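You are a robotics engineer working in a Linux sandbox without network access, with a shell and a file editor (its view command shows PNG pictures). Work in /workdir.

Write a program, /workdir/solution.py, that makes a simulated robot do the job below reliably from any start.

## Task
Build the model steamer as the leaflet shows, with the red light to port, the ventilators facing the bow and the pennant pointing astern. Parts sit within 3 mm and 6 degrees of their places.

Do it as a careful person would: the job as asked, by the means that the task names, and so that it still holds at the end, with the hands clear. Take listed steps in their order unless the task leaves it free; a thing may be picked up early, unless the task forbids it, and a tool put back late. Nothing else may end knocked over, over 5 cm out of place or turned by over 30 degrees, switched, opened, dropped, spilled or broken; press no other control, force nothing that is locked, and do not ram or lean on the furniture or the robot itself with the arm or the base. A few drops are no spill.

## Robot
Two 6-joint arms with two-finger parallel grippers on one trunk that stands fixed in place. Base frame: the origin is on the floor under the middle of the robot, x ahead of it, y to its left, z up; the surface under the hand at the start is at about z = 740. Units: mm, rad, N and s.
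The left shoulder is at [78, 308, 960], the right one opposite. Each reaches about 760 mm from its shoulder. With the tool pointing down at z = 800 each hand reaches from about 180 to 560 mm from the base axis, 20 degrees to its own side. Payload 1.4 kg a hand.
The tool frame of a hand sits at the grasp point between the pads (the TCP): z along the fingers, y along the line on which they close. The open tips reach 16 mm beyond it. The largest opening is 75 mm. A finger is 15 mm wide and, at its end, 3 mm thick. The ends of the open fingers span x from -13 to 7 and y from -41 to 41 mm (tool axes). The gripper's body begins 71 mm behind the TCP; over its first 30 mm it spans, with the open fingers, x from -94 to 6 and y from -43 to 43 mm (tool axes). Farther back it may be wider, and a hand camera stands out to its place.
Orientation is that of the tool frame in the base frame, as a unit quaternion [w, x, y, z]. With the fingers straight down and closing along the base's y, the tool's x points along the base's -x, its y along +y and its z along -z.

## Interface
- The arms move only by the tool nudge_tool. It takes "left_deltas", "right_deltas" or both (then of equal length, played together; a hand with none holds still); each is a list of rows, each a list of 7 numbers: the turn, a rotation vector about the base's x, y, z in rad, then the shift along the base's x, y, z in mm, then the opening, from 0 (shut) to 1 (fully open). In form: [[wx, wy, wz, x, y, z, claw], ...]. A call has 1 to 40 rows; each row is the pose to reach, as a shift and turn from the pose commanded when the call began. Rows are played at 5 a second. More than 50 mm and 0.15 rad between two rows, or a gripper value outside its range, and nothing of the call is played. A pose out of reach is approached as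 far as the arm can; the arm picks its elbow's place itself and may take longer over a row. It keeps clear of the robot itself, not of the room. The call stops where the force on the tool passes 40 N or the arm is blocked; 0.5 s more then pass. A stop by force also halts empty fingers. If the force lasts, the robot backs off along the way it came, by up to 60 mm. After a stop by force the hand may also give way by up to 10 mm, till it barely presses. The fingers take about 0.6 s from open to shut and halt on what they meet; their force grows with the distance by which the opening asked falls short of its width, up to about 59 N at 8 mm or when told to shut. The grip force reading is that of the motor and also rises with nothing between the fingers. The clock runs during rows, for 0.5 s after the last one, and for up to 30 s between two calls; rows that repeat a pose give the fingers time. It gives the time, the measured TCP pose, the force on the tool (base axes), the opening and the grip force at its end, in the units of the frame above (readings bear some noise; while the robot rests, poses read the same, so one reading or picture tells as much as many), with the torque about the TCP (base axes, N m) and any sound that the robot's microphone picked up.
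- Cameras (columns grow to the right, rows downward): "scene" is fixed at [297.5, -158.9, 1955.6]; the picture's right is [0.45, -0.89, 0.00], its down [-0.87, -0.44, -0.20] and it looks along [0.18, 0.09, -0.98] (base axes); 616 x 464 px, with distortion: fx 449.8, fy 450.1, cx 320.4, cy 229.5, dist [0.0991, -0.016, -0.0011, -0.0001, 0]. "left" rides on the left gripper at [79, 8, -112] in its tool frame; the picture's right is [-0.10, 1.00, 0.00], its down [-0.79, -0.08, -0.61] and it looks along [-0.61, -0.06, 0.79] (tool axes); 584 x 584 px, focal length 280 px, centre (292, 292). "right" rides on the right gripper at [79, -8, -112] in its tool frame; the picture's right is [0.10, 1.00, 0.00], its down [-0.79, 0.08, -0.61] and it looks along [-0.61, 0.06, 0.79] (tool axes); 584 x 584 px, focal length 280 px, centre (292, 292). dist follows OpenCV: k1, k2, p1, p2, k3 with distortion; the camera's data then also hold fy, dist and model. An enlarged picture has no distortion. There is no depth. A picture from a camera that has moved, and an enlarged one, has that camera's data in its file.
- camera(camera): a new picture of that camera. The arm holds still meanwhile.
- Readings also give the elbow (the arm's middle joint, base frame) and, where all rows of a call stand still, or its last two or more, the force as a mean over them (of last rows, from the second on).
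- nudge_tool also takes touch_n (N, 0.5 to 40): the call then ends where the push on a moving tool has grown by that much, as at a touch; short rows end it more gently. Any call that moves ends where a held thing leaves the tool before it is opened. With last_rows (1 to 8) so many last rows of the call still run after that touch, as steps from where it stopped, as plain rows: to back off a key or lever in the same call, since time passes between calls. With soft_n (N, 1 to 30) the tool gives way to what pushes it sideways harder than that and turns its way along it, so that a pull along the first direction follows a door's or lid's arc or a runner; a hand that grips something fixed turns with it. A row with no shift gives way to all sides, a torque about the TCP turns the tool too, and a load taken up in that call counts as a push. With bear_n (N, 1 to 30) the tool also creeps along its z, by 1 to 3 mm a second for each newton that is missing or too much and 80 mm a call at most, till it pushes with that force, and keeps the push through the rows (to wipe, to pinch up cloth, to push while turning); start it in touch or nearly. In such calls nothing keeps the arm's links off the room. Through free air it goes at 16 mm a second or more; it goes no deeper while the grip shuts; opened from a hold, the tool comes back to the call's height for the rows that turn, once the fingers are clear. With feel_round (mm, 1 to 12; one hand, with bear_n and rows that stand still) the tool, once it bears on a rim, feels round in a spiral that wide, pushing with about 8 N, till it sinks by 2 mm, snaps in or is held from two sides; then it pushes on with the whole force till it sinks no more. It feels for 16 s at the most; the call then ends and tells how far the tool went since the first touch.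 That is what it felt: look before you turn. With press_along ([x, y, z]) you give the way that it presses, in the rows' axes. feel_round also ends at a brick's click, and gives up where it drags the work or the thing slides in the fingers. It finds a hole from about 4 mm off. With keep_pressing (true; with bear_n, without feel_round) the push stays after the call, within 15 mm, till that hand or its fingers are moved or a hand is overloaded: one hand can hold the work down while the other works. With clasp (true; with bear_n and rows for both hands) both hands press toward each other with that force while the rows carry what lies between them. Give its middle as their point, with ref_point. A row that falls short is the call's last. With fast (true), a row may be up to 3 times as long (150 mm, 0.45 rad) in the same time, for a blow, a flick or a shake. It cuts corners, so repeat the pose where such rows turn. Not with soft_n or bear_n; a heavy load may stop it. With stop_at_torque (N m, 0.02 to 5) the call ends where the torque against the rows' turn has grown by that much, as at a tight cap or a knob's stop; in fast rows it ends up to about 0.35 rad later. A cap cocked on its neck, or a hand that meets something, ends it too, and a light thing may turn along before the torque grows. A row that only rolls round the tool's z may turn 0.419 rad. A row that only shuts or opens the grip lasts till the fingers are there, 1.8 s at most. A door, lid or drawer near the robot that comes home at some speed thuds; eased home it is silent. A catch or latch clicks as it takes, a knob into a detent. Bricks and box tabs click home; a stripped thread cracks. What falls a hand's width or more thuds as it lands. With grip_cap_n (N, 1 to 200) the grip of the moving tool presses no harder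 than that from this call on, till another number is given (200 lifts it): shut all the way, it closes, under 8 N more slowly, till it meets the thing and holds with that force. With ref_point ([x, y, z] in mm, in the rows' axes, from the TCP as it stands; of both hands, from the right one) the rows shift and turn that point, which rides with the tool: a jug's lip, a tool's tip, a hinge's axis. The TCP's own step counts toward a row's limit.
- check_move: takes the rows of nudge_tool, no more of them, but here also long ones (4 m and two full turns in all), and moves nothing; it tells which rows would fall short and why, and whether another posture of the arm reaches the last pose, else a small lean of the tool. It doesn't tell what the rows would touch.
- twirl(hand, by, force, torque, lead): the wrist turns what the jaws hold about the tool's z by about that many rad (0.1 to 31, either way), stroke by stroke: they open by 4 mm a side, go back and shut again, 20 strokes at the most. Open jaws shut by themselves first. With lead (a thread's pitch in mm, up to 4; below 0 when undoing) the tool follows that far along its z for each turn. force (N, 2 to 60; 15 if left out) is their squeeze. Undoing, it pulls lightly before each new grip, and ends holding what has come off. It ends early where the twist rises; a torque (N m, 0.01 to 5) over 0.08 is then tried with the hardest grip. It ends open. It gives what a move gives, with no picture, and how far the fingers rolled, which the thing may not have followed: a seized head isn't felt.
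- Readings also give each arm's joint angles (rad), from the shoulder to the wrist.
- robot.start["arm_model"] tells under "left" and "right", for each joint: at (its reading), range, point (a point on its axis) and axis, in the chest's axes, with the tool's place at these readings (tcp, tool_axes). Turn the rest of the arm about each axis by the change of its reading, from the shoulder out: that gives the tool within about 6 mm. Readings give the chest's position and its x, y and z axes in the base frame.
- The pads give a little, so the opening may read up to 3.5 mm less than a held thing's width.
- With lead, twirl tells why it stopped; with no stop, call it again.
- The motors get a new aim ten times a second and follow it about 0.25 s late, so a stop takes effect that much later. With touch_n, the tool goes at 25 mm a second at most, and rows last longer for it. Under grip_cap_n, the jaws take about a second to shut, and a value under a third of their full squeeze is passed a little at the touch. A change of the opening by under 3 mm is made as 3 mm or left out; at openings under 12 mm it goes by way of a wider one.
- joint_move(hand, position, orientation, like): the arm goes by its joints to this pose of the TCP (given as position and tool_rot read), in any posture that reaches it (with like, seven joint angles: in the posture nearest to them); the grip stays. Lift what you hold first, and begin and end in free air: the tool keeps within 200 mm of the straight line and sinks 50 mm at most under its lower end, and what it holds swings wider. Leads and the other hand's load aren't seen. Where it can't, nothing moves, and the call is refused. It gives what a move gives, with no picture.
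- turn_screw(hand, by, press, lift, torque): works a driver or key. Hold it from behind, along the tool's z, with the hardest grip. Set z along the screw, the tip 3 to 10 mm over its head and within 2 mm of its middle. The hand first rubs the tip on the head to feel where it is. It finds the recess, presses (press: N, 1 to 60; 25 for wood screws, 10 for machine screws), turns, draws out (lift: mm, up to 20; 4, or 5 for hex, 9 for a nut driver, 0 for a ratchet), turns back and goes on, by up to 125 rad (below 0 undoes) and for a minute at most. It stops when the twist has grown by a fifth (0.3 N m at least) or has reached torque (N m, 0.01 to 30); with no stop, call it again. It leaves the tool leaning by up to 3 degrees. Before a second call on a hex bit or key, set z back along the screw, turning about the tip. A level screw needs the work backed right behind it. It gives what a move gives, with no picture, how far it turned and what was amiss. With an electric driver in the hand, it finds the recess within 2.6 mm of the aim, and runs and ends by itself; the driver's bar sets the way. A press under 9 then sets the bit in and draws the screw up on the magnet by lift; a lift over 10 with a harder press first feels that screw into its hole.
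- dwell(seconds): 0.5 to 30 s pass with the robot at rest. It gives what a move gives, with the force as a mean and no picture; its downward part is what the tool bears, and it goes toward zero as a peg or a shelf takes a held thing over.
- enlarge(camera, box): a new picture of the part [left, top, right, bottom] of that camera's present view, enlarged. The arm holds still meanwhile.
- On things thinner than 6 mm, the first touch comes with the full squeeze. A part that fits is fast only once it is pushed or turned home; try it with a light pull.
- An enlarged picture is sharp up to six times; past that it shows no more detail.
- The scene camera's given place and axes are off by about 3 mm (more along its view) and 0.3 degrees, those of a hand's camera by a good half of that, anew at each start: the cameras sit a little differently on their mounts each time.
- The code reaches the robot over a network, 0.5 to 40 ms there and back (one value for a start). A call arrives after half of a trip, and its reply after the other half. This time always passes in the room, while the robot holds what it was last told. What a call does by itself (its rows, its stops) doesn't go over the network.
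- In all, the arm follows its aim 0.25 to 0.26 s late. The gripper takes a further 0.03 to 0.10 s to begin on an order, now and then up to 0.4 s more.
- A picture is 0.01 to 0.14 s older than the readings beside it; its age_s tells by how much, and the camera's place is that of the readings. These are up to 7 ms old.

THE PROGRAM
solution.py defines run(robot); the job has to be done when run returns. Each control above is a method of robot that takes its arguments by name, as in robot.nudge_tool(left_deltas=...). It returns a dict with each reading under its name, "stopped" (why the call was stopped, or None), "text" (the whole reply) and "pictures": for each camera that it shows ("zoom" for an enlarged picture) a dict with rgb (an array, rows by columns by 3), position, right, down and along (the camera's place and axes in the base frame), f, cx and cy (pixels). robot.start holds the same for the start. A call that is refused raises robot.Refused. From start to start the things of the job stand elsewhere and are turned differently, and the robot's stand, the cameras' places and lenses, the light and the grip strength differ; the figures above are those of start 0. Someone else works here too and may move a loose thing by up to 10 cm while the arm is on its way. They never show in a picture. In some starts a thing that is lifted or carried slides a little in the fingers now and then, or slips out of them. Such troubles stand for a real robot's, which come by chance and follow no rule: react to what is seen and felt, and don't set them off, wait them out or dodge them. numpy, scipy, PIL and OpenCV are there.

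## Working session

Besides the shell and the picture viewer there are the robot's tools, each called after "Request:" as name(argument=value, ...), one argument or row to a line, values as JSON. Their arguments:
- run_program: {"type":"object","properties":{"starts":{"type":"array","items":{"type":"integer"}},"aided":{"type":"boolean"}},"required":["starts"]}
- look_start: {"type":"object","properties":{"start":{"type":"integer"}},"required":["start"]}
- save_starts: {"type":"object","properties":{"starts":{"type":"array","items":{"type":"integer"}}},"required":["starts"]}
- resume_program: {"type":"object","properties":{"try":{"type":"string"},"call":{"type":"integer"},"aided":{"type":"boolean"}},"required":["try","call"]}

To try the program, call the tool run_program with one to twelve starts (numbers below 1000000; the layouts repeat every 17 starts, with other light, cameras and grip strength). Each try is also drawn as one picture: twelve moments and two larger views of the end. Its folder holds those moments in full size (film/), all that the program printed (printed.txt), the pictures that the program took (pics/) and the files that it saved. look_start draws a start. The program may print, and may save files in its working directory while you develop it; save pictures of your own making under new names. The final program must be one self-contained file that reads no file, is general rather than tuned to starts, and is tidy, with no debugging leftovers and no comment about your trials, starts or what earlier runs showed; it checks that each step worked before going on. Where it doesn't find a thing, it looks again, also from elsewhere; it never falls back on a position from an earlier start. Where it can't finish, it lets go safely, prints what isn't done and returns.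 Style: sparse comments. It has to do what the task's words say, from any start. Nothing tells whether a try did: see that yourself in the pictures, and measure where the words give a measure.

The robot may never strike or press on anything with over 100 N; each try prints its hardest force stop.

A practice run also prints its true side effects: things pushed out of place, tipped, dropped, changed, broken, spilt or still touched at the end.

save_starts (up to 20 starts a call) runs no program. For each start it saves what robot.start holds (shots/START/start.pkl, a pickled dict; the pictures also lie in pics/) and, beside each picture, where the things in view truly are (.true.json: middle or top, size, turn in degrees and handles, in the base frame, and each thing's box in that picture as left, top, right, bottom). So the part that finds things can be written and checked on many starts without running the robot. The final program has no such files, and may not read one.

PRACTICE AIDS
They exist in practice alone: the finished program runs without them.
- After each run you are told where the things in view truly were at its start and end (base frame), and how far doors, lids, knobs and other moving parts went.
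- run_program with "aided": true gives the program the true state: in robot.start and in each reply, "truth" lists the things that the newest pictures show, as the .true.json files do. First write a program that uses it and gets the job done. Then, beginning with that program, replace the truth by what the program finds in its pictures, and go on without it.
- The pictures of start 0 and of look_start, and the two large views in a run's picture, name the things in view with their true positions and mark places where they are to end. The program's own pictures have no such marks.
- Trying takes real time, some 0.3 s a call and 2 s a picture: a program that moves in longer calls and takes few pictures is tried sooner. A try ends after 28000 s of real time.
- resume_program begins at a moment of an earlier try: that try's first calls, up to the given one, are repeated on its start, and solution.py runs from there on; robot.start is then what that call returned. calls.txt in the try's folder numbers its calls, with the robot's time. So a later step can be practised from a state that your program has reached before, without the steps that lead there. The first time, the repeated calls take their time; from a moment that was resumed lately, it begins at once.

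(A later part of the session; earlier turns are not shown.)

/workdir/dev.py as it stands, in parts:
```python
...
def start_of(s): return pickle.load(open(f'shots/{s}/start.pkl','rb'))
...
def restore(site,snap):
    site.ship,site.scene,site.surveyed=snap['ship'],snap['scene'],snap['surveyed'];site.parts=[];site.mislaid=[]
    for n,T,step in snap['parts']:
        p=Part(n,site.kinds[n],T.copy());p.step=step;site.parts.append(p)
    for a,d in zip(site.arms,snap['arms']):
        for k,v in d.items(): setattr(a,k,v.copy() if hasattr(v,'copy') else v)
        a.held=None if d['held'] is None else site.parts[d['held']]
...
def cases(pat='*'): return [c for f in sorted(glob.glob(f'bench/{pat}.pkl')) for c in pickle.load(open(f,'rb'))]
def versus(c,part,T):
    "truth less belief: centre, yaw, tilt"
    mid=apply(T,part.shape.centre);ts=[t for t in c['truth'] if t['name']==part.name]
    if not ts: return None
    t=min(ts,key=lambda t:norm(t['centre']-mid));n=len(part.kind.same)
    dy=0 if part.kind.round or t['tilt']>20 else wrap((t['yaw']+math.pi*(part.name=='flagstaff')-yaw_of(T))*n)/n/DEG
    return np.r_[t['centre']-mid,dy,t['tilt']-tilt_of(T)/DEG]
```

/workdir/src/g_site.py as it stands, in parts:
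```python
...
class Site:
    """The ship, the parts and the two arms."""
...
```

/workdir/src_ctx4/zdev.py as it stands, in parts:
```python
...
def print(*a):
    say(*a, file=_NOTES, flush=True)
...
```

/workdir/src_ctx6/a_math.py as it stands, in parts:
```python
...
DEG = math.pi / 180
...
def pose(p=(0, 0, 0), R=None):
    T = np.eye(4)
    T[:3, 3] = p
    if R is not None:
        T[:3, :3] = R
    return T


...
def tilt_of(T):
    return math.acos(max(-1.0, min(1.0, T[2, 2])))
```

```bash
cd /workdir; cat src/k_act.py src/l_job.py src/zdev.py
```

```text
# ---------------------------------------------------------------- taking and setting a part


def look(site, arm, point, radius):
    pics = [arm.shoot(), arm.zoom(point, radius)]
    orient(site, arm, pics)
    return pics


def at_rest(kind, T, ground, within=10):
    """The nearest pose in which the part lies flat on the ground, if there is one."""
    ups = np.vstack([kind.same[:, :3, :3] @ rest[2, :3] for rest in kind.rests]) @ T[:3, :3].T
    up = ups[ups[:, 2].argmax()]
    if up[2] < math.cos(within * DEG):
        return None
    turn = rotmat(unit(np.cross(up, UP)) * math.acos(min(1.0, up[2])))
    flat = laid(kind, (turn @ T[:3, :3])[None], apply(T, kind.shape.centre)[:2], ground)[0]
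    return flat if abs(apply(flat - T, kind.shape.centre)[2]) < 6 else None


def refit(site, arm, pics, part):
    """Finds a loose part afresh near where it was; if it is not there, it is struck off."""
    site.parts.remove(part)
    ground, view = site.room(surveyed=True), View(site, pics[1])
    middle, eye = part.middle(), view.pic.T[:3, 3]
    view.cover([(p.shape, p.T) for p in site.lying() if norm(p.middle() - eye) < norm(middle - eye) and p.step is None])
    finds = [Find(site, [view], part.name, T) for T in [part.T, *guesses(site, [view], part.kind, middle, middle - eye, ground)]]
    finds[0].score *= 1.05
    best = max(finds, key=lambda find: (find.sure, find.score))
    mark('refit', name=part.name, finds=[(f.colour, f.support, f.score, f.sure) for f in finds if f.score > -1e9])  #D
    if not best.sure:
        note('  refit', [(round(f.colour, 2), round(f.support, 2), round(f.score)) for f in finds if f.score > -1e9][:4])  #D
        site.mislaid.append(middle)
        site.failed[part.name].append(inv(part.T) @ arm.pose())
        raise Trouble(f'the {part.name} is not where it was')
    T = min(best.T @ part.kind.same, key=lambda T: norm(T[:3, :3] - part.T[:3, :3]))
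    tries = [(T, vague(4, 2), 0.0), (at_rest(part.kind, T, ground), vague((0.2, 0.2, 6), (3, 3, 0.2)), 0.06)]
    tries += [(pose(socket[:3, 3], rz(yaw_of(T))), vague((0.7, 0.7, 6), (0.5, 0.5, 0.2)), 0.08)
              for socket, _, _ in sockets(site, part) if norm((socket - T)[:3, 3]) < 6 and T[2, 2] > 0.9]
    middle, blockers = apply(T, part.shape.centre), site.blockers(arm)
    fits = [(sight(site, arm, pics, [(part.shape, T)], middle, own, blockers, 1.5), T, own, bonus)
            for T, own, bonus in tries if T is not None]
    fit, T, own, _ = max(fits, key=lambda option: option[0].support + option[3])
    mark('refit2', name=part.name, fits=[(f[0].support, f[3]) for f in fits])  #D
    part.T = accept(arm, pics, tempered(fit, pics, middle, part.shape), middle, own) @ T
    site.parts.append(part)


def tempered(fit, pics, middle, shape):
    """Takes from a fit's weight what rests on the size of a small part in the picture."""
    ray = np.r_[0, 0, 0, middle - pics[0].T[:3, 3]] * 0.1 / np.sort(shape.high - shape.low)[1]
    fit.info = np.linalg.solve(np.eye(6) + fit.info @ np.outer(ray, ray), fit.info)
    return fit


def find_held(site, arm, pics):
    """Measures how the held part sits in the fingers, also after it has slid."""
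    part, hand = arm.held, arm.pose()
    T, R, pivot = hand @ arm.first_grip, hand[:3, :3], apply(hand, (0, 0, 8))
    blockers, now = site.blockers(None), motion(hand @ arm.grip @ inv(T), pivot)

    def fitted(turn=0, shift=0, twirl=0, reach=2.0):
        start = now + np.r_[(R[:, 1] * turn + R[:, 2] * twirl) * DEG, shift * unit(UP - R[:, 1] * R[2, 1])]
        prior = spread((5 + abs(twirl), 20, 5 + abs(twirl)), (8, 0.7, 8), R)
        return align(pics, [(part.shape, T)], pivot, prior, blockers, reach, start, 250)

    def merit(fit):
        return fit.support * fit.count ** 0.25
    fits = [fitted(), *[fitted(turn, shift) for turn, shift in ((0, -3), (0, -7), (0, 3), (-6, 0), (6, 0))]]
    if max(fit.support for fit in fits) < 0.55:
        fits += [fitted(turn, shift, 0, 3.0) for turn in (-45, -30, -18, -9, 0, 9, 18, 30, 45) for shift in (-12, -6, 0, 6)]
        fits += [fitted(turn, 0, twirl, 3.0) for turn in (-15, 0, 15) for twirl in (-35, -18, 18, 35)]
    fit = max(fits, key=lambda fit: merit(fit) * (1.02 if fit is fits[0] else 1))
    x = motion(fit.move, pivot)
    mark('held', name=part.name, support=fit.support, count=fit.count, x=np.r_[R.T @ x[:3] / DEG, R.T @ x[3:]], n=len(fits), first=fit is fits[0])  #D
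    if fit.support < 0.33 or fit.count < 20:
        note('  held?', round(fit.support, 2), fit.count)  #D
        return False
    middle = apply(fit.move @ T, part.shape.centre)
    slid = 0.7 * norm(np.cross(x[3:], unit(middle - pics[0].T[:3, 3]))) + 4 * norm(x[:3])
    info = tempered(fit, pics, middle, part.shape).info
    prior = spread(np.hypot((1.5, 3, 1.5), norm(x[:3]) / DEG), (math.hypot(0.8, slid), 0.4, math.hypot(0.8, slid)), R)
    arm.grip = inv(hand) @ twist(np.linalg.solve(prior + info, info @ x), pivot) @ T
    part.T = hand @ arm.grip
    return True


def tolerance(turn, shift, R=np.eye(3)):
    """Scales an error so that these degrees and mm along the axes R count as one."""
    return np.kron(np.eye(2), R.T) / np.r_[np.broadcast_to(turn, 3) * DEG, np.broadcast_to(shift, 3)][:, None]


def let_go(arm, opening):
    if arm.held:
        arm.held.T, arm.held = arm.pose() @ arm.grip, None
    arm.play([arm.aim], opening)
    arm.glide(arm.pose() @ pose((0, 0, -BACK)))


def pick(site, move):
    """Takes the part, unless a close look shows that it lies otherwise than planned."""
    arm, part = move.arm, move.part
    planned, rise = move.start.T @ move.grasp, move.start.station.lead
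    site.travel(arm, arm.solve(planned @ pose((0, 0, -BACK))), site.room(), move.start.opening)
    refit(site, arm, look(site, arm, part.middle(), max(40, 1.15 * part.shape.radius)), part)
    truth(site, part, 'lying')  #D
    T = part.T @ move.start.turn @ move.grasp
    change, slack = gap(planned, T), np.clip(move.start.free / 2, 2.5, 6)
    if norm(change[:3]) > 1.5 * slack * DEG or norm(change[3:]) > slack or leeway(arm.solve(T)) < 0:
        note('  changed', change[:3] / DEG, change[3:])  #D
        return False
    spare = (move.start.opening - move.width) / 2
    for back, within in ((24, (3, min(spare / 2, 2.5), 6)), (0, (1.8, min(spare / 1.5, 2.5), 1.8))):
        arm.glide(T @ pose((0, 0, -back)))
        arm.trim(np.eye(4), T @ pose((0, 0, -back)), tolerance(2.5, within, T[:3, :3]), 4)
    off = gap(np.eye(4), inv(T) @ arm.pose())
    if norm(off[3:]) > 5:
        site.failed[part.name].append(move.grasp)
        let_go(arm, None)
        raise Trouble(f'the fingers did not get round the {part.name}')
    leaning = abs(move.grasp[2, 1]) > 0.08 and abs(T[2, 1]) > 0.08
    cap = RNG.choice((8, 16, 30)) if leaning else 200  #D
    arm.play([arm.aim], 0, grip_cap_n=int(cap))
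    mark('pick', name=part.name, off=np.r_[off[:3] / DEG, off[3:]], width=arm.width, expected=move.width, cap=cap, lean=T[2, 1])  #D
    if arm.width < max(2.5, 0.6 * move.width - 2) or arm.width > move.width + 5:
        site.failed[part.name].append(move.grasp)
        let_go(arm, move.start.opening)
        raise Trouble(f'the {part.name} is not between the fingers')
    off = gap(np.eye(4), inv(T) @ arm.pose()) * (0, 1, 0, 1, 0, 1)
    part.T = part.T @ move.start.turn
    arm.held, arm.grip = part, inv(move.grasp @ pose(off[3:], rotmat(off[:3])))
    arm.first_grip, before = arm.grip, arm.pose()
    arm.glide(shifted(before, UP * (rise + HOVER)))
    if not find_held(site, arm, [arm.shoot(), arm.zoom(apply(arm.pose() @ arm.grip, part.shape.centre), max(30, part.shape.radius))]):
        site.failed[part.name].append(move.grasp)
        if rise < 5:
            arm.glide(before)
            let_go(arm, move.start.opening)
            raise Trouble(f'the {part.name} cannot be made out in the fingers')
    return True


def aim_at(site, arm, station, goal):
    """Looks at the held part and at what is to carry it; gives the part's goal as now seen."""
    part = arm.held
    foot = apply(arm.pose(), arm.grip[:3, 3])
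    top = min(part.shape.high[2], 45)
    radius = max(38, norm(part.shape.high[:2]) + 12, (norm(foot - goal[:3, 3]) + top) / 2 + 8)
    pics = look(site, arm, (goal[:3, 3] + foot + top * UP) / 2, radius)
    if not find_held(site, arm, pics):
        raise Trouble(f'the {part.name} cannot be made out in the fingers')
    if not station.lead:
        return goal
    shape, T = site.carrier(station.step) if station.step is not None else (site.slipway, site.ship)
    own = vague(0.1, 0.2) if shape is site.slipway else vague((0.3, 0.3, 1), (0.5, 0.5, 0.25))
    fit = sight(site, arm, pics[1:], [(shape, T)], goal[:3, 3], own, [b for b in site.blockers(arm) if b[0] is not shape], 1.5)
    mark('carrier', name=part.name, support=fit.support, count=fit.count, x=motion(fit.move, goal[:3, 3]))  #D
    return accept(arm, pics, fit, goal[:3, 3], own) @ goal if fit.support > 0.3 and fit.count > 20 else goal


class Search:
    """Where the seat may really lie, about the place where it was seen."""

    def __init__(self, ray):
        self.spots = np.mgrid[-6:6.1:0.5, -6:6.1:0.5].reshape(2, -1).T
        along = self.spots @ ray
        self.chance = (1 + (along / 2.4) ** 2 + ((self.spots ** 2).sum(1) - along ** 2) / 1.7 ** 2) ** -2.5
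        self.catch = np.exp(-(norm(self.spots[:, None] - self.spots, axis=2) / 1.7) ** 2)

    def best(self):
        return np.r_[self.spots[(self.catch @ self.chance).argmax()], 0]

    def missed(self, spot):
        self.chance *= 1 - 0.8 * np.exp(-(norm(self.spots - spot, axis=1) / 1.4) ** 4)


def insert(site, move, planned):
    """Brings the held part onto its pegs or into its hole; where it rests on them, it lifts and tries beside."""
    arm, kind, station = move.arm, move.part.kind, move.goal.station
    lead, grip, goal, search = station.lead, arm.grip, planned, None
    spin = 20 if kind.round else 50 / kind.pegs_apart if kind.pegs_apart else 2

    def foot():
        return apply(arm.pose(), arm.grip[:3, 3])

    def height():
        return foot()[2] - goal[2, 3]
    for attempt in range(10):
        if attempt % 3 == 0:
            arm.glide(shifted(goal, UP * (lead + 9)) @ inv(arm.grip))
            goal = aim_at(site, arm, station, planned)
            if norm(gap(grip, arm.grip)[:3]) > 6 * DEG or norm((arm.grip - grip)[:3, 3]) > 6:
                arm.glide(shifted(arm.pose(), UP * HOVER))
                return False
        search = search or Search(unit((goal - arm.camera())[:2, 3]))
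        if height() < lead + 3:
            arm.follow([arm.lowered(height() - lead - 8)], 4.0)
        slope = arm.jacobian(foot())[3:, 1]
        slope /= slope[2]
        within = tolerance((2.5, 2.5, spin), (0.75, 0.75, 4))
        within[3:5, 5] = -slope[:2] / 0.75
        n, aside, force, stir = site.robot.n, search.best(), RNG.choice((1.5, 2.5)), RNG.choice((0, 0.8, 1.6))  #D
        arm.trim(arm.grip, shifted(goal, UP * (lead - 1) + slope * 9 + aside), within, 6)
        landing = (foot() - goal[:3, 3] - slope * (height() - lead + 1))[:2]
        e0, n = gap(goal, arm.pose() @ arm.grip), site.robot.n - n  #D
        truth(site, move.part, 'hover', arm)  #D
        arm.press(arm.lowered(height() - lead + 7), foot(), force, stir)
        e1 = gap(goal, arm.pose() @ arm.grip)  #D
        mark('peck', name=move.part.name, step=station.step, attempt=attempt, lead=lead, aside=aside, landing=landing, e0=e0, e1=e1, force=force, stir=stir, trims=n, q=arm.q, goal=goal)  #D
        note(f'  peck {attempt} n{n} F{force} s{stir} lead {lead} land', landing.round(1), 'rot', (e0[:3] / DEG).round(1), f'h {e0[5]:.0f} ->', e1[3:].round(1))  #D
        if height() < lead - 2.5 and norm((foot() - goal[:3, 3])[:2]) < 5:
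            for _ in range(2):
                q = arm.solve(pose(foot() + UP * max(station.drop - 1 - height(), -20), goal[:3, :3]) @ inv(arm.grip))
                if height() > station.drop + 3 and leeway(q) > -4:
                    arm.press(q, foot(), 1.5, 0.8)
            e3 = gap(goal, arm.pose() @ arm.grip)  #D
            goal = aim_at(site, arm, station, planned)
            note(f'  in drop {station.drop} h {e3[5]:.1f} seen', (gap(goal, arm.pose() @ arm.grip) / (DEG, DEG, DEG, 1, 1, 1)).round(1))  #D
            if height() < lead - 2.5 and norm((foot() - goal[:3, 3])[:2]) < 3:
                return True
            arm.glide(shifted(arm.pose(), UP * (lead + 9 - height())))
        search.missed(landing)
    arm.glide(shifted(goal, UP * (lead + HOVER)) @ inv(arm.grip))
    site.failed[move.part.name].append(inv(arm.grip))
    move.part.refused = True
    raise Trouble(f'the {move.part.name} does not go home')


def seated(site, arm, pics, part, step):
    """Measures a part on its seat; tells whether it is home and turned the right way."""
    seat = site.seat(step)
    T = min(seat @ part.kind.same, key=lambda T: norm(T[:3, :3] - part.T[:3, :3]))
    own = vague((1.5, 1.5, 1.5 if part.kind.pegs_apart else 8), (0.6, 0.6, 3))
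    blockers, lead = site.blockers(arm, [part]), LEAFLET[step][4]
    starts = [np.zeros(6), *[np.r_[0, 0, 0, UP * h] for h in (3, min(6, lead), min(12, lead))]]
    starts += [np.r_[UP * a * DEG, 0, 0, 0] for a in (-30, -12, 12, 30) if len(part.kind.same) == 1 and not part.kind.pegs_apart]
    fits = [sight(site, arm, pics[1:], [(part.shape, T)], T[:3, 3], own, blockers, 1.5, start) for start in starts]
    fit = max(fits, key=lambda fit: fit.support * fit.count ** 0.25 * (1.06 if fit is fits[0] else 1))
    doubt = arm.doubt(T[:3, 3])
    off = own @ np.linalg.solve(doubt + own, motion(fit.move, T[:3, 3]))
    home = fit.support > 0.3 and fit.count > 15 and off[5] < 1.8 and norm(off[:2]) < 6 * DEG and (part.kind.round or abs(off[2]) < 4 * DEG)
    note(f'  seated {part.name} {home} sup {fit.support:.2f} n {fit.count}', (off / (DEG, DEG, DEG, 1, 1, 1)).round(1))  #D
    part.T, part.step = (T, step) if home else (twist(off, T[:3, 3]) @ T if fit.support > 0.3 else part.T, None)
    return home


def place(site, move):
    """Carries the held part to the move's goal and leaves it there, unless it has slid and needs a new plan."""
    arm, part, station = move.arm, move.part, move.goal.station
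    planned, grip = move.goal.T @ move.grasp @ arm.grip, arm.grip
    site.travel(arm, arm.solve(shifted(planned, UP * (station.lead + HOVER)) @ inv(arm.grip)), site.room())
    goal = aim_at(site, arm, station, planned)
    if norm(gap(grip, arm.grip)[:3]) > 3 * DEG or norm((arm.grip - grip)[:3, 3]) > 3:
        note('  slid', gap(grip, arm.grip) / (DEG, DEG, DEG, 1, 1, 1))  #D
        return False
    if station.lead:
        if not insert(site, move, planned):
            return False
    else:
        arm.glide(shifted(goal, UP * 5) @ inv(arm.grip))
        arm.trim(arm.grip, shifted(goal, UP * 5), tolerance((2, 2, 5), (3, 3, 2.5)), 4)
        arm.follow([arm.lowered(gap(goal, arm.pose() @ arm.grip)[5] + 2.5)], 2.5)
    let_go(arm, move.goal.opening)
    part.refused = False
    if station.step is None:
        site.stopovers[part.name] += 1
        part.T = pose(station.after.T[:3, 3] + (part.T - goal)[:3, 3] * (1, 1, 0) * (not station.lead), (station.after.T @ move.goal.turn)[:3, :3])
    else:
        part.T = move.goal.T
        pics = look(site, arm, part.middle(), max(38, 1.1 * part.shape.radius))
        seated(site, arm, pics, part, station.step)
        truth(site, part, 'placed')  #D
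    return True


# ---------------------------------------------------------------- the job


def scene_views(site):
    """Views of the fixed camera with both arms out of the way; the first call also finds the ship."""
    for arm in site.arms:
        site.park(arm)
    whole = Picture(site.robot.camera(camera='scene')['pictures']['scene'])
    if site.ship is None:
        ship, camera, support = find_ship(site, [whole])
        note('ship', ship[:3, 3], round(yaw_of(ship) / DEG, 1), round(support, 2))  #D
        if support < 0.2:
            raise Trouble('the hull is not in sight')
        site.ship, site.scene = ship, camera @ inv(whole.T)
    whole.T, pics = site.scene @ whole.T, []
    for X in (-380, -20, 340):
        uv = whole.project(apply(site.ship, box(X - 200, X + 200, -300, 200, 0, 30)))[0]
        half = np.minimum(0.44 * (np.ptp(uv, axis=0) / whole.size).max(), 0.5) * whole.size
        centre = np.clip((uv.min(0) + uv.max(0)) / 2, half, whole.size - half)
        reply = site.robot.enlarge(camera='scene', box=[int(v) for v in (*(centre - half), *(centre + half))])
        pics.append(Picture(reply['pictures']['zoom']))
    fit = align(pics, [(shape, T) for shape, T in site.fixtures()], site.ship[:3, 3], spread(1, 8), [(site.belly, site.ship, 0.0)], 6)
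    site.scene = inv(fit.move) @ site.scene if fit.support > 0.3 else site.scene
    for pic in pics:
        pic.T = site.scene @ pic.T
    return [View(site, pic) for pic in pics]


def hand_views(site, arm, place, distance, tilt, turn=0):
    """Views of a hand's camera over a place in the ship's axes."""
    room = site.room()
    try:
        goal = site.viewpoint(arm, apply(site.ship, place), distance, room, tilt, turn)
    except Trouble:
        return []
    site.travel(arm, goal, room, OPEN)
    pics = [arm.shoot(), *[arm.enlarge(np.array([u, 0.25]) * arm.size, arm.size / 4) for u in (0.27, 0.73)]]
    if not arm.fingers_found:
        arm.fingers_found = find_fingers(site, arm, [pics[0], arm.zoom(arm.pose()[:3, 3], 52)])
        for pic in pics:
            arm.mount_picture(pic)
    orient(site, arm, pics)
    return [View(site, pic) for pic in pics]


def missing(site):
    names = [row[0] for row in LEAFLET]
    for part in site.parts:
        names.remove(part.name)
    return names


def survey(site, again):
    """Looks over the whole table and finds the loose parts anew."""
    views = scene_views(site)
    spots = [((-110, -170, 0), 380, 0, 0), ((-380, -190, 0), 380, 0, 0), ((-370, 60, 0), 380, 15, 0), ((-60, 0, 85), 300, 45, 25)]
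    if again % 2:
        spots = [((-60, -210, 0), 300, 15, -30), ((-270, -220, 0), 300, 10, 30), ((-460, -150, 0), 300, 10, -30),
                 ((-330, 90, 0), 320, 30, -30), ((-480, 70, 0), 320, 25, 20), ((-110, 30, 85), 300, 20, 0)]
    for arm in site.arms:
        for (X, Y, Z), distance, tilt, turn in spots:
            views += hand_views(site, arm, (X * arm.side, Y, Z), distance, tilt, turn * arm.side)
        site.park(arm)
    if again:
        site.parts = [part for part in site.parts if part.step is not None]
    site.mislaid = []
    discover(site, views, missing(site))
    site.surveyed = True
    note('survey: missing', missing(site)); survey_truth(site)  #D


def look_around(site, place):
    """Looks for missing parts near a place, from two sides."""
    X, Y, Z = apply(inv(site.ship), place)
    arm, views = site.arms[0 if place[1] > 0 else 1], []
    site.park(site.other(arm))
    for distance, tilt, turn in ((330, 10, 0), (280, 30, 35 * arm.side), (280, 30, -35 * arm.side)):
        views += hand_views(site, arm, (X, Y, min(max(Z - 20, 0), 85)), distance, tilt, turn)
        if not discover(site, views, missing(site)):
            break
    note('look_around: missing', missing(site))  #D


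def search(site, name):
    """Looks for a part where things went missing, then everywhere."""
    if site.mislaid:
        look_around(site, site.mislaid.pop())
    elif site.surveys < 8:
        site.surveys += 1
        survey(site, site.surveys)
    else:
        raise Trouble(f'the {name} is not to be found')


def steady(site):
    """After a trouble: notes a part that has left the fingers, and draws an empty hand back."""
    for arm in site.arms:
        if arm.held:
            arm.read(site.robot.dwell(seconds=1.0))
            if arm.width < 2.5:
                site.parts.remove(arm.held)
                site.mislaid.append(apply(arm.pose() @ arm.grip, arm.held.shape.centre))
                arm.held = None


def next_move(site, step):
    """The cheapest first move of a step, or one that clears the way for it."""
    parts = [arm.held for arm in site.arms if arm.held]
    if parts:
        part = parts[0]
        wanted = part.name == LEAFLET[step][0] and not part.refused
        return wanted and plan(site, part, step) or plan_aside(site, part)
    parts = [part for part in site.parts if part.name == LEAFLET[step][0] and part.step is None]
    moves = [move for move in (plan(site, part, step) for part in parts) if move]
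    if moves:
        return min(moves, key=lambda move: move.cost)
    for part in parts:
        others = [p for p in site.parts if p.step is None and p is not part]
        for other in sorted(others, key=lambda p: norm(p.middle() - part.middle()) - p.shape.radius)[:3]:
            move = norm(other.middle() - part.middle()) < other.shape.radius + 110 and plan_aside(site, other, part.middle())
            if move:
                return move
    return next(filter(None, (plan_aside(site, part, part.middle()) for part in parts)), None)


def do_step(site, step):
    """Tries until the step's part is seen on its seat."""
    name, move = LEAFLET[step][0], None
    site.stopovers[name] = 0
    for _ in range(12):
        if any(part.step == step for part in site.parts):
            return True
        try:
            holder = next((arm for arm in site.arms if arm.held), None)
            if not holder and not any(part.name == name and part.step is None for part in site.parts):
                search(site, name)
                continue
            move = holder and move and not move.part.refused and revised(site, move)
            if holder and not move:
                site.failed[holder.held.name].append(inv(holder.first_grip))
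            move = move or next_move(site, step)
            if move is None:
                note('NO PLAN', name)  #D
                return False
            note('STEP', step, 'n', site.robot.n, 'hold' if holder else 'pick', describe(site, move))  #D
            site.park(site.other(move.arm))
            place(site, move) if holder else pick(site, move)
        except (Trouble, site.robot.Refused) as trouble:
            note('TROUBLE', site.robot.n, trouble)  #D
            steady(site)
    return False


def run(robot):
    site = Site(robot)
    survey(site, 0)
    for step in range(len(LEAFLET)):
        if site.carrier(step):
            do_step(site, step)
    for arm in site.arms:
        site.park(arm)
    undone = [row[0] for step, row in enumerate(LEAFLET) if all(part.step != step for part in site.parts)]
    print('Not in place: ' + ', '.join(undone) if undone else 'The steamer is built.')
import pickle, time, traceback
np.set_printoptions(suppress=True, precision=2, linewidth=200)
LOG = []; SITE = []; RNG = np.random.default_rng(); CAP = 1100
_NOTES = open('notes.txt', 'w')
def note(*a):
    print(*a, file=_NOTES, flush=True)
def watch(site): SITE.append(site)
def snapshot():
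    if not SITE: return None
    s = SITE[0]
    return dict(ship=s.ship, scene=s.scene, surveyed=s.surveyed, parts=[(p.name, p.T.copy(), p.step) for p in s.parts],
                arms=[dict(error=a.error.copy(), cov=a.cov.copy(), q=a.q.copy(), lost=a.lost, width=a.width, mount=a.mount, grip=a.grip, first_grip=a.first_grip,
                           held=s.parts.index(a.held) if a.held in s.parts else None) for a in s.arms])
class Logged:
    def __init__(s, robot):
        s._r = robot; s.start = robot.start; s.truth = {}; s.t = 0; s.n = 0; s.npic = 0; s.Refused = robot.Refused; s.all = []
        s.see(robot.start)
    def see(s, r):
        if 'truth' in r:
            s.truth = r['truth']
            if s.n < 60: s.all += [t for t in r['truth'] if not any(o['name'] == t['name'] and math.dist(o['centre'], t['centre']) < 8 for o in s.all)]
        s.t = r.get('t', s.t)
    def __getattr__(s, name):
        def call(**kw):
            snap = snapshot() if name in ('camera', 'enlarge') else None
            r = getattr(s._r, name)(**kw)
            s.see(r); s.n += 1
            if r.get('pictures'): s.npic += 1
            LOG.append(dict(call=name, kw=kw, n=s.n, snap=snap, pics=list(r.get('pictures') or {}), r={k: v for k, v in r.items() if k not in ('pictures', 'text')}))
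            if r.get('stopped'): note('   STOP', s.n, name, r['stopped'])
            if s.n > CAP: raise SystemError('too many calls')
            return r
        return call
def mark(tag, **kw):
    LOG.append(dict(call='mark', tag=tag, pics=[], at=SITE[0].robot.n, **kw))
NAMES={'long saloon':'saloon','brass binnacle':'binnacle','red side light':'red light','green side light':'green light','cowl ventilator':'ventilator','lookout barrel':'lamp'}
def true_ship(site):
    fm=[t for t in site.robot.all if t['name']=='foremast']
    return pose((fm[0]['centre'][0]+240,fm[0]['centre'][1]+230,750),rz(-math.pi/2)) if fm else None
def truth(site, part, tag, arm=None, pool=None):
    ts=[t for t in (pool or site.robot.truth or []) if NAMES.get(t['name'],t['name'])==part.name]
    S=true_ship(site)
    if not ts or S is None: return
    T=inv(site.ship)@(arm.pose()@arm.grip if arm else part.T);mid=apply(T,part.shape.centre)
    t=min(ts,key=lambda t:norm(apply(inv(S),t['centre'])-mid));c=apply(inv(S),t['centre'])
    dy=0 if part.kind.round or t['tilt']>20 else wrap((t['yaw']*DEG+math.pi/2+math.pi*(part.name=='flagstaff')-yaw_of(T))*len(part.kind.same))/len(part.kind.same)/DEG
    mark('truth',name=part.name,what=tag,d=c-mid,dy=dy,tilt=t['tilt'])
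    if norm(c-mid)>(4 if tag=='survey' else 2.5) or abs(dy)>(8 if tag=='survey' else 3) or abs(t['tilt']-tilt_of(T)/DEG)>(8 if tag=='survey' else 3):
        note(f'   truth-belief {tag} {part.name}',(c-mid).round(1),f"dyaw {dy:.0f} tilt {t['tilt']}/{tilt_of(T)/DEG:.0f} at",c.round())
def survey_truth(site):
    if site.robot.n<70:
        for p in site.parts: truth(site,p,'survey',pool=site.robot.all)
def describe(site,m):
    G=m.grasp;a=m.arm;T0=m.start.T@G;T1=m.goal.T@G
    return f"{m.part.name} {a.hand[0]} w{m.width:.0f} t{180-tilt_of(T0)/DEG:.0f}>{180-tilt_of(T1)/DEG:.0f} ln{math.asin(T1[2,1])/DEG:.0f} e{a.solve(T0)[2]/DEG:.0f}/{a.solve(T1)[2]/DEG:.0f} fr{m.start.free:.0f}/{m.goal.free:.0f} c{m.cost:.0f}"+('' if m.goal.station.step is not None else f' ->{apply(inv(site.ship),m.goal.T[:3,3]).round()}t{tilt_of(m.goal.T)/DEG:.0f}')
_run = run
def run(robot):
    robot = Logged(robot); t0 = time.process_time()
    try:
        (globals().get('main') or _run)(robot)
    except Exception:
        print(traceback.format_exc()[-700:]); note(traceback.format_exc())
    print('calls', robot.n, 'pics', robot.npic, 't', robot.t, 'cpu', round(time.process_time() - t0), 'MB', __import__('resource').getrusage(0).ru_maxrss // 1024)
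    pickle.dump(LOG, open('log.pkl', 'wb'))
```

```bash
cd /workdir; cat dev.py; cat t58.py; cat mkbench.py; cat nf.py; ls runs; ls bench; pgrep -af python; pgrep -af mon
```

```text
import sys,json,pickle,glob,os,time
import numpy as np
from types import SimpleNamespace as NS
np.set_printoptions(suppress=True,precision=2,linewidth=190)
for f in sorted(glob.glob('src/[a-y]_*.py')): exec(compile(open(f).read(),f,'exec'))
from mont import mont
note=print
def mark(*a,**k): pass
def watch(s): pass
def truth(*a,**k): pass
def survey_truth(s): pass
def loaddata(f):
    d=json.load(open(f.replace('.png','.json')));d['rgb']=cv2.imread(f)[...,::-1];return d
def loadpic(f):
    p=Picture(loaddata(f));p.file=f;return p
def draw(pic,bodies,blockers=(),flip=True,scale=1,label=None):
    im=(255*(np.clip(pic.rgb[...,::-1],0,255)/255.)**.75).astype('u1').copy()
    if scale!=1: im=cv2.resize(im,None,fx=scale,fy=scale,interpolation=cv2.INTER_CUBIC)
    bs=[(b[0],b[1],0.0) for b in bodies]
    for k,(s,T,_) in enumerate(bs):
        _,P,uv,n,d=outline(pic,s,T,[*bs[:k],*bs[k+1:],*blockers],spacing=4/scale,most=2500)
        for u in uv: cv2.circle(im,tuple(np.round(((u+.5)*scale-.5)*16).astype(int)),12,(255,0,255),-1,cv2.LINE_AA,4)
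    if flip: im=im[::-1,::-1].copy()
    if label: cv2.putText(im,label,(5,22),0,.7,(0,255,255),2)
    return im
def loadlog(d):
    log=pickle.load(open(d+'/log.pkl','rb'))
    fs=sorted([p for p in glob.glob(d+'/pics/*.png') if not os.path.basename(p).startswith('000_')],key=lambda p:int(os.path.basename(p).split('_')[0]))
    es=[e for e in log if e['pics']]
    if len(fs)!=len(es): print('picture count differs',len(fs),len(es))
    for e,f in zip(es,fs): e['file']=f
    return log
def survey_dir(s): return f'runs/{"010" if s<9 else "011"}_start{s}'
def start_of(s): return pickle.load(open(f'shots/{s}/start.pkl','rb'))
NAMES={'long saloon':'saloon','brass binnacle':'binnacle','red side light':'red light','green side light':'green light','cowl ventilator':'ventilator','lookout barrel':'lamp'}
def true_part(site,t):
    name=NAMES.get(t['name'],t['name'])
    if name not in site.kinds: return None
    k=site.kinds[name];R=rz(t['yaw']*DEG)
    p=Part(name,k,pose(np.array(t['centre'])-R@k.shape.centre,R));p.tilt=t['tilt'];p.centre=np.array(t['centre']);return p
def load_views(site,s):
    V=pickle.load(open(f'views/{s}.pkl','rb'));site.ship=V['ship'];fix=V['ship']@inv(V['true'])
    truth=[p for p in (true_part(site,t) for t in pickle.load(open('truth.pkl','rb'))[s]) if p]
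    for p in truth: p.T=fix@p.T;p.centre=apply(fix,p.centre)
    for v in V['views']:
        v['pics']=[loadpic(f) for f in v['files']]
        for p in v['pics']: p.T=v['T']
        v['hands']=[]
        if v['hand']:
            for p in v['pics']: p.hand=site.hand.bodies(inv(p.T)@v['tool'],v['width'],1.2)
    return V['views'],truth

import hashlib
_fg=find_grasps
def find_grasps(kind,hand):
    key=hashlib.md5((open('src/f_hand.py').read().split('class Grasps')[1]+repr((kind.shape.points.sum(),kind.pinch_at.tolist(),list(kind.pinch_turns),list(kind.leans),kind.widest,hand.body.points.sum()))).encode()).hexdigest()
    f=f'/tmp/g_{key}.pkl'
    if os.path.exists(f): return pickle.load(open(f,'rb'))
    g=_fg(kind,hand);pickle.dump(g,open(f,'wb'));return g

def restore(site,snap):
    site.ship,site.scene,site.surveyed=snap['ship'],snap['scene'],snap['surveyed'];site.parts=[];site.mislaid=[]
    for n,T,step in snap['parts']:
        p=Part(n,site.kinds[n],T.copy());p.step=step;site.parts.append(p)
    for a,d in zip(site.arms,snap['arms']):
        for k,v in d.items(): setattr(a,k,v.copy() if hasattr(v,'copy') else v)
        a.held=None if d['held'] is None else site.parts[d['held']]
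def moment(site,log,n):
    """state and pictures of the look that holds call n"""
    es=[e for e in log if e['call']!='mark'];i=next(k for k,e in enumerate(es) if e['n']==n)
    while not es[i]['pics']: i-=1
    while es[i]['call']=='enlarge' and es[i-1]['pics']: i-=1
    restore(site,es[i]['snap']);arm=site.arms[es[i]['kw']['camera']=='right'];fs=[es[i]['file']];i+=1
    while i<len(es) and es[i]['call']=='enlarge': fs.append(es[i]['file']);i+=1
    return arm,[arm.mount_picture(loadpic(f)) for f in fs]
def bench(site,c,key='snap'):
    restore(site,c[key]);arm=site.arms[c['hand']=='right'];return arm,[arm.mount_picture(loadpic(f)) for f in c['files']]
def cases(pat='*'): return [c for f in sorted(glob.glob(f'bench/{pat}.pkl')) for c in pickle.load(open(f,'rb'))]
def versus(c,part,T):
    "truth less belief: centre, yaw, tilt"
    mid=apply(T,part.shape.centre);ts=[t for t in c['truth'] if t['name']==part.name]
    if not ts: return None
    t=min(ts,key=lambda t:norm(t['centre']-mid));n=len(part.kind.same)
    dy=0 if part.kind.round or t['tilt']>20 else wrap((t['yaw']+math.pi*(part.name=='flagstaff')-yaw_of(T))*n)/n/DEG
    return np.r_[t['centre']-mid,dy,t['tilt']-tilt_of(T)/DEG]
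"in-hand benchmark: replays find_held over each hold; t58 PATTERN [NAME...] (verbose with names)"
from dev import *
import collections
site=Site(NS(start=start_of(0)));res=collections.defaultdict(list);last=None
def note(*a): pass
for c in cases(sys.argv[1]):
    if c['what']!='held' or not c['ok']: continue
    name=c['pick']['name']
    if sys.argv[2:] and name.split()[0] not in sys.argv[2:]: continue
    arm,pics=bench(site,c);key=(c['run'],c['pick']['at'])
    if key!=last: arm.grip=arm.first_grip;arm.grip_doubt=None;k=0
    else: arm.grip,arm.grip_doubt=keep;k+=1
    last=key;part=arm.held
    if part is None: continue
    ok=find_held(site,arm,pics);keep=arm.grip,getattr(arm,'grip_doubt',None)
    a,b=versus(c,part,arm.pose()@arm.first_grip),versus(c,part,arm.pose()@arm.grip)
    if a is None or norm(b[:3])>25: continue
    res[name].append(np.r_[norm(a[:2]),abs(a[2]),abs(a[4]),norm(b[:2]),abs(b[2]),abs(b[4]),abs(b[3]),not ok])
    if sys.argv[2:]:
        R=arm.pose()[:3,:3];d=gap(arm.first_grip,arm.grip)
        print(c['run'][9:],c['n'],name[:5],k,'ok' if ok else 'NO','pick',np.r_[R.T@a[:3],a[3:]].round(1),'est',np.r_[R.T@b[:3],b[3:]].round(1),'rot',(d[:3]/DEG).round())
print('            n   pick: xy z tilt | est: xy z tilt yaw   (median / 90%)')
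for n,r in res.items():
    r=np.array(r);print(f'{n:12s}{len(r):3d}',np.median(r[:,:7],0).round(1),np.percentile(r[:,:7],90,0).round(1),int(r[:,7].sum()))
r=np.vstack(list(res.values()));print('all',len(r),np.minimum(r,[4,4,8,4,4,8,8,1]).mean(0))
"bench/RUN.pkl: every look after the survey, with the state after orient, what it was for, and the truth in the believed frame"
from dev import *
os.makedirs('bench',exist_ok=True)
for run in sys.argv[1:]:
    log=loadlog('runs/'+run);s=int(run.split('start')[1]);site=Site(NS(start=start_of(s%17)))
    fm=[t for t in pickle.load(open('truth.pkl','rb'))[s%17] if t['name']=='foremast'][0]['centre'];S=pose((fm[0]+240,fm[1]+230,750),rz(-math.pi/2))
    out=[];pick=None
    for i,e in enumerate(log):
        if e.get('tag')=='pick': pick=e
        if e['call']!='camera' or e['kw']['camera']=='scene' or not e['snap']['surveyed']: continue
        j=i+1
        while j<len(log) and log[j]['call']=='enlarge': j+=1
        if j!=i+2: continue
        k=j
        while k<len(log) and log[k]['call']=='mark': k+=1
        marks={m['tag']:m for m in log[j:k]};arm,pics=moment(site,log,e['n']);ok=orient(site,arm,pics)
        snap=pickle.loads(pickle.dumps(e['snap']));snap['arms'][site.arms.index(arm)].update(error=arm.error.copy(),cov=arm.cov.copy())
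        F=site.ship@inv(S);tr={}
        for t in log[i]['r'].get('truth',[])+log[i+1]['r'].get('truth',[]):
            tr[tuple(t['centre'])]=dict(name=NAMES.get(t['name'],t['name']),centre=apply(F,t['centre']),yaw=t['yaw']*DEG+yaw_of(F),tilt=t['tilt'])
        out.append(dict(run=run,n=e['n'],hand=arm.hand,files=[log[i]['file'],log[i+1]['file']],snap=snap,before=e['snap'],ok=ok,marks=marks,truth=list(tr.values()),pick=pick,
                        what='held' if 'held' in marks else 'refit' if 'refit' in marks else 'seated'))
    pickle.dump(out,open(f'bench/{run}.pkl','wb'));print(run,len(out))
"notes, without the lines of steps that went smoothly; nf.py RUNDIR [FROM TO]"
import sys,re
L=[l.rstrip() for l in open(f'runs/{sys.argv[1]}/notes.txt')]
a,b=(int(sys.argv[2]),int(sys.argv[3])) if len(sys.argv)>2 else (-1,99)
groups=[[]];cur=-1;ids=[-1]
for l in L:
    m=re.match(r'STEP (\d+)',l)
    if m and int(m[1])!=cur: cur=int(m[1]);groups.append([]);ids.append(cur)
    groups[-1].append(re.sub(r'\s+',' ',re.sub(r'np.float64\(([^)]*)\)',r'\1',l)).replace('[ ','[').replace('. ',' ').replace('.]',']').replace('truth-belief','T-B'))
for k,g in zip(ids,groups):
    if not a<=k<=b: continue
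    t='\n'.join(g)
    if k>=0 and not re.search('TROUBLE|False|peck [2-9]|slid|NO PLAN|STOP|Error',t) and 'seated' in t:
        print(f"ok {k} {re.search(r'n (\d+)',t)[1]} picks {t.count(' pick ')} pecks {t.count('peck')}",*[l[:70] for l in g if 'T-B placed' in l]);continue
    last=[]
    for l in g:
        if l in last[-2:]: continue
        last.append(l);print(l[:130])
002_start0
003_start0
004_start0
005_start0
005_start3
005_start8
006_start0
006_start3
006_start8
007_start0
007_start4
007_start8
008_start0
008_start8
009_start0
010_start0
010_start1
010_start2
010_start3
010_start4
010_start5
010_start6
010_start7
010_start8
011_start10
011_start11
011_start12
011_start13
011_start14
011_start15
011_start16
011_start9
012_start16
012_start3
013_start0
014_start0
015_start0
015_start1
015_start2
016_start0
016_start1
016_start10
016_start12
016_start14
016_start16
016_start2
016_start4
016_start5
016_start7
016_start8
016_start9
017_start0
017_start12
017_start16
017_start2
017_start5
017_start9
017_start0.pkl
017_start12.pkl
017_start16.pkl
017_start2.pkl
017_start5.pkl
017_start9.pkl
13373 [kdamond.0]
```

View /workdir/start0/pics/000_scene.png

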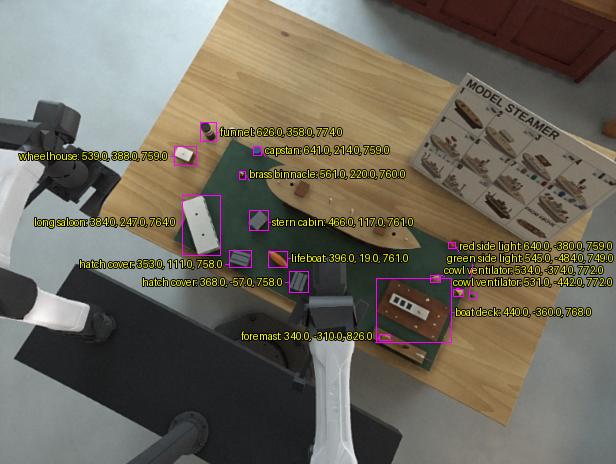

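```bash
cd /workdir; export OMP_NUM_THREADS=1 OPENBLAS_NUM_THREADS=1; cat > t59.py <<'E'
"true drift of held parts (truth less pick belief), world axes and tool axes"
from dev import *
site=Site(NS(start=start_of(0)));last=None;row=[]
for c in cases(sys.argv[1]):
    if c['what']!='held' or not c['ok']: continue
    restore(site,c['snap']);arm=site.arms[c['hand']=='right'];part=arm.held
    if part is None: continue
    key=(c['run'],c['pick']['at'])
    if key!=last:
        if row: print(*row)
        row=[c['run'][9:],c['n'],part.name[:5]]
    last=key
    a=versus(c,part,arm.pose()@arm.first_grip)
    if a is None: row.append('-');continue
    R=arm.pose()[:3,:3]
    if len(row)==3: row.append(f't{180-tilt_of(arm.pose())/DEG:.0f}')
    if len(row)<8: row.append('[%.0f %.0f %.0f y%.0f t%.0f]'%(*(R.T@a[:3]),a[3],a[4]))
print(*row)
E
python3 t59.py '017_start5' ; python3 t59.py '017_start12'; python3 t59.py '017_start2'
```

```text
5 53 saloo t26 [-4 -1 5 y4 t11] [-16 -0 15 y0 t10] [-18 -0 17 y0 t32] [-18 -1 17 y0 t32]
5 80 saloo t36 [1 0 -1 y0 t-1] [0 -0 -1 y-0 t0] [-1 -0 -1 y-0 t-0] [-1 -0 -2 y0 t-0]
5 111 boat  t1 [-1 0 0 y0 t0] [1 0 3 y-0 t2] [1 0 3 y0 t-1]
5 133 boat  t48 [-1 -1 2 y0 t-0] [-1 -0 -0 y-0 t0] [-1 0 0 y-0 t-0] [-1 -0 -0 y0 t-0]
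5 172 wheel t48 [1 0 0 y-0 t-1] [2 1 1 y0 t3] [2 0 0 y0 t-1] [2 0 -0 y-0 t-1]
5 205 funne t46 [-2 -1 0 y0 t-1] [-2 0 1 y0 t0] [-1 0 1 y0 t0] [-1 -0 1 y0 t-0]
5 276 lifeb t38 [0 0 -1 y-1 t-0] [1 0 -0 y-0 t0] [-0 0 -1 y-0 t-0] [-0 -0 -1 y-0 t1]
5 301 lifeb t42 [1 1 -0 y-1 t-0] [-1 1 0 y-0 t1] [-0 -0 1 y-1 t0] [0 0 -0 y-0 t-0]
5 330 venti t57 [1 1 -3 y-3 t-8] [0 1 -4 y-4 t1] [0 1 -4 y-4 t9] [0 2 -4 y-4 t9]
5 361 venti t18 [-0 1 -1 y0 t1] [-1 0 -0 y1 t-0] [-0 -0 -0 y1 t-1]
5 382 venti t60 [0 -1 -1 y1 t-0] [-1 2 -1 y1 t-1] [-0 1 -2 y1 t-1] [-0 1 -2 y-0 t-6]
12 52 saloo t42 [0 -0 1 y1 t-1] [0 -0 0 y0 t-0]
12 74 saloo t36 [0 0 -1 y0 t-0] [-1 1 -1 y-0 t-0] [-0 -0 -1 y-0 t-0] [0 0 -0 y-0 t0]
12 112 boat  t60 [0 -0 -1 y-0 t-0] [1 1 -1 y1 t0] [0 1 -1 y1 t0] [0 1 0 y1 t-0]
12 150 wheel t17 [-1 0 0 y-0 t-1] [-1 0 0 y1 t-1]
12 167 wheel t48 [-0 -0 -0 y0 t-0] [0 -1 2 y-0 t3] [0 -1 1 y-0 t3] [0 0 2 y0 t3]
12 197 funne t12 [-0 1 -1 y0 t1] [-2 -1 -0 y0 t-1] [-2 0 -0 y0 t-0] [-1 -0 0 y0 t-0]
12 273 lifeb t36 [2 0 0 y-1 t1] [1 -0 1 y0 t0]
12 291 lifeb t5 [-0 0 0 y0 t1] [-0 0 0 y-0 t-0] [-1 0 0 y-0 t1] [0 1 1 y-0 t0]
12 347 venti t59 [1 -0 -1 y0 t1] [0 -1 -1 y-1 t-1] [-0 0 -1 y-0 t-1] [-0 -0 -2 y-0 t-1]
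12 376 venti t47 [1 -0 -3 y14 t1] [-0 -1 -3 y15 t3] [-0 -2 -3 y15 t-0] [0 -2 -2 y15 t2]
12 412 red l t44 [-3 1 1 y0 t18] [-4 1 1 y0 t-18]
12 434 red l t65 [1 0 -3 y0 t0] [1 1 -4 y0 t-0] [1 1 -4 y0 t-1] [2 -0 -4 y0 t1]
12 471 green t41 [-0 -0 0 y0 t-0] [-0 0 -0 y0 t1] [-1 0 0 y0 t1] [-1 1 0 y0 t1]
12 500 binna t28 [0 -0 0 y0 t-5] [1 0 0 y0 t-3]
12 520 binna t48 [-1 -0 -0 y0 t-0] [-1 -0 -1 y0 t-0] [-1 -0 -1 y0 t-1] [-1 -0 -1 y0 t-1]
12 553 capst t30 [-0 -0 -0 y0 t0] [-0 0 1 y0 t-0]
12 574 capst t36 [-1 -0 0 y0 t-0] [-1 -0 -0 y0 t-0] [-0 1 -0 y0 t-0] [-1 1 0 y0 t-0]
12 613 hatch t35 [-1 -2 0 y0 t-4] [-1 0 -1 y-0 t2] [-0 0 -0 y0 t2] [-1 -1 -1 y0 t1]
12 638 hatch t42 [-0 0 -0 y-0 t-0] [-1 -0 -1 y-0 t2] [-1 0 -1 y-1 t2] [-1 1 -1 y-0 t2]
12 666 stern t42 [1 0 -1 y-1 t-0] [2 1 -2 y-1 t-1] [1 0 -1 y-1 t0] [1 0 -2 y-1 t-1]
12 692 forem t41 [-3 -0 4 y0 t-1] [-3 0 4 y0 t1] [-2 0 5 y0 t1] [-3 -0 4 y0 t1]
12 823 mainm - - - - - - - - - - - - -
12 904 flags - - - - - - - - - -
2 61 saloo t32 [-0 1 1 y-1 t0] [-1 -0 3 y1 t2] [-1 0 2 y0 t-2] [-1 -0 2 y1 t-3]
2 93 boat  t41 [-0 -1 -1 y-0 t0] [-1 -0 -0 y-1 t1] [-1 -0 -1 y-1 t1] [-2 -0 -0 y-1 t-0]
2 122 wheel t6 [-1 -0 0 y-0 t-1] [-0 -0 0 y1 t-1]
2 140 wheel t35 [-1 -1 0 y0 t0] [-1 -0 0 y-1 t-0] [-1 0 -1 y-0 t-1] [-1 -0 -1 y0 t-1]
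2 168 funne t48 [1 1 -2 y0 t0] [1 -0 -1 y0 t-0] [0 -1 -0 y0 t0] [-0 -0 -1 y0 t-0]
2 212 lifeb t33 [1 -0 -1 y-0 t-0] [-0 -0 -1 y-0 t-1] [1 -1 -1 y-1 t-1] [0 -0 -1 y-1 t-0]
2 237 lifeb t42 [-1 1 -1 y0 t5] [-1 1 -1 y1 t-1] [-1 1 -2 y-0 t-1] [-1 -0 -1 y0 t-3]
2 263 venti t48 [-1 0 -0 y1 t1] [-0 2 -1 y1 t3] [-0 1 -1 y1 t3] [2 2 -1 y1 t1]
2 292 venti t17 [-1 1 0 y0 t0] [-0 -0 -0 y-0 t-0]
2 309 venti t36 [-2 -1 -1 y-0 t1] [-2 0 -0 y-1 t0] [-2 0 -1 y-0 t0] [-1 0 -1 y-1 t0]
2 337 red l t36 [-0 -0 1 y0 t1] [-0 0 1 y0 t-0] [-1 -0 0 y0 t-1] [-0 -0 1 y0 t-3]
2 365 green t24 [1 0 -0 y0 t1] [1 -0 -1 y0 t-0] [1 0 -1 y0 t-1] [1 -0 -0 y0 t0]
2 390 green t31 [-1 -0 3 y0 t-1] [-1 0 2 y0 t-0] [-1 0 2 y0 t-0] [-1 -1 1 y0 t-0]
2 448 binna t54 [-0 0 -1 y0 t0] [-1 -0 -0 y0 t-1] [-1 -1 -0 y0 t-0] [-1 -0 0 y0 t0]
2 477 capst t1 [-1 0 -0 y0 t-1] [-1 -1 0 y0 t-1]
2 495 capst t30 [-2 -0 -2 y0 t-0] [-1 0 -0 y0 t-0] [-1 0 -1 y0 t0] [-1 0 -1 y0 t-1]
2 545 hatch t43 [-2 0 -2 y-0 t5] [-2 1 -2 y-0 t2] [-2 1 -2 y-0 t-5] [-2 -0 -2 y0 t-3]
2 568 hatch t30 [-0 0 -0 y0 t-1] [0 -1 1 y-0 t2] [0 -1 1 y0 t-2] [-1 -0 1 y0 t-3]
2 593 hatch t19 [1 0 0 y0 t-0] [-0 -0 0 y-0 t1] [1 -0 -0 y-0 t-1] [1 -0 -1 y-0 t-0]
2 620 stern t30 [0 0 0 y-0 t0] [1 -0 -1 y-1 t-1] [-0 0 0 y-0 t-0] [0 0 0 y0 t-0]
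2 648 mainm - [-0 1 1 y0 t-0] [-0 1 1 y0 t0] [-1 0 1 y0 t-0] [-0 1 0 y0 t0]
2 693 flags - - - - - - - -
```

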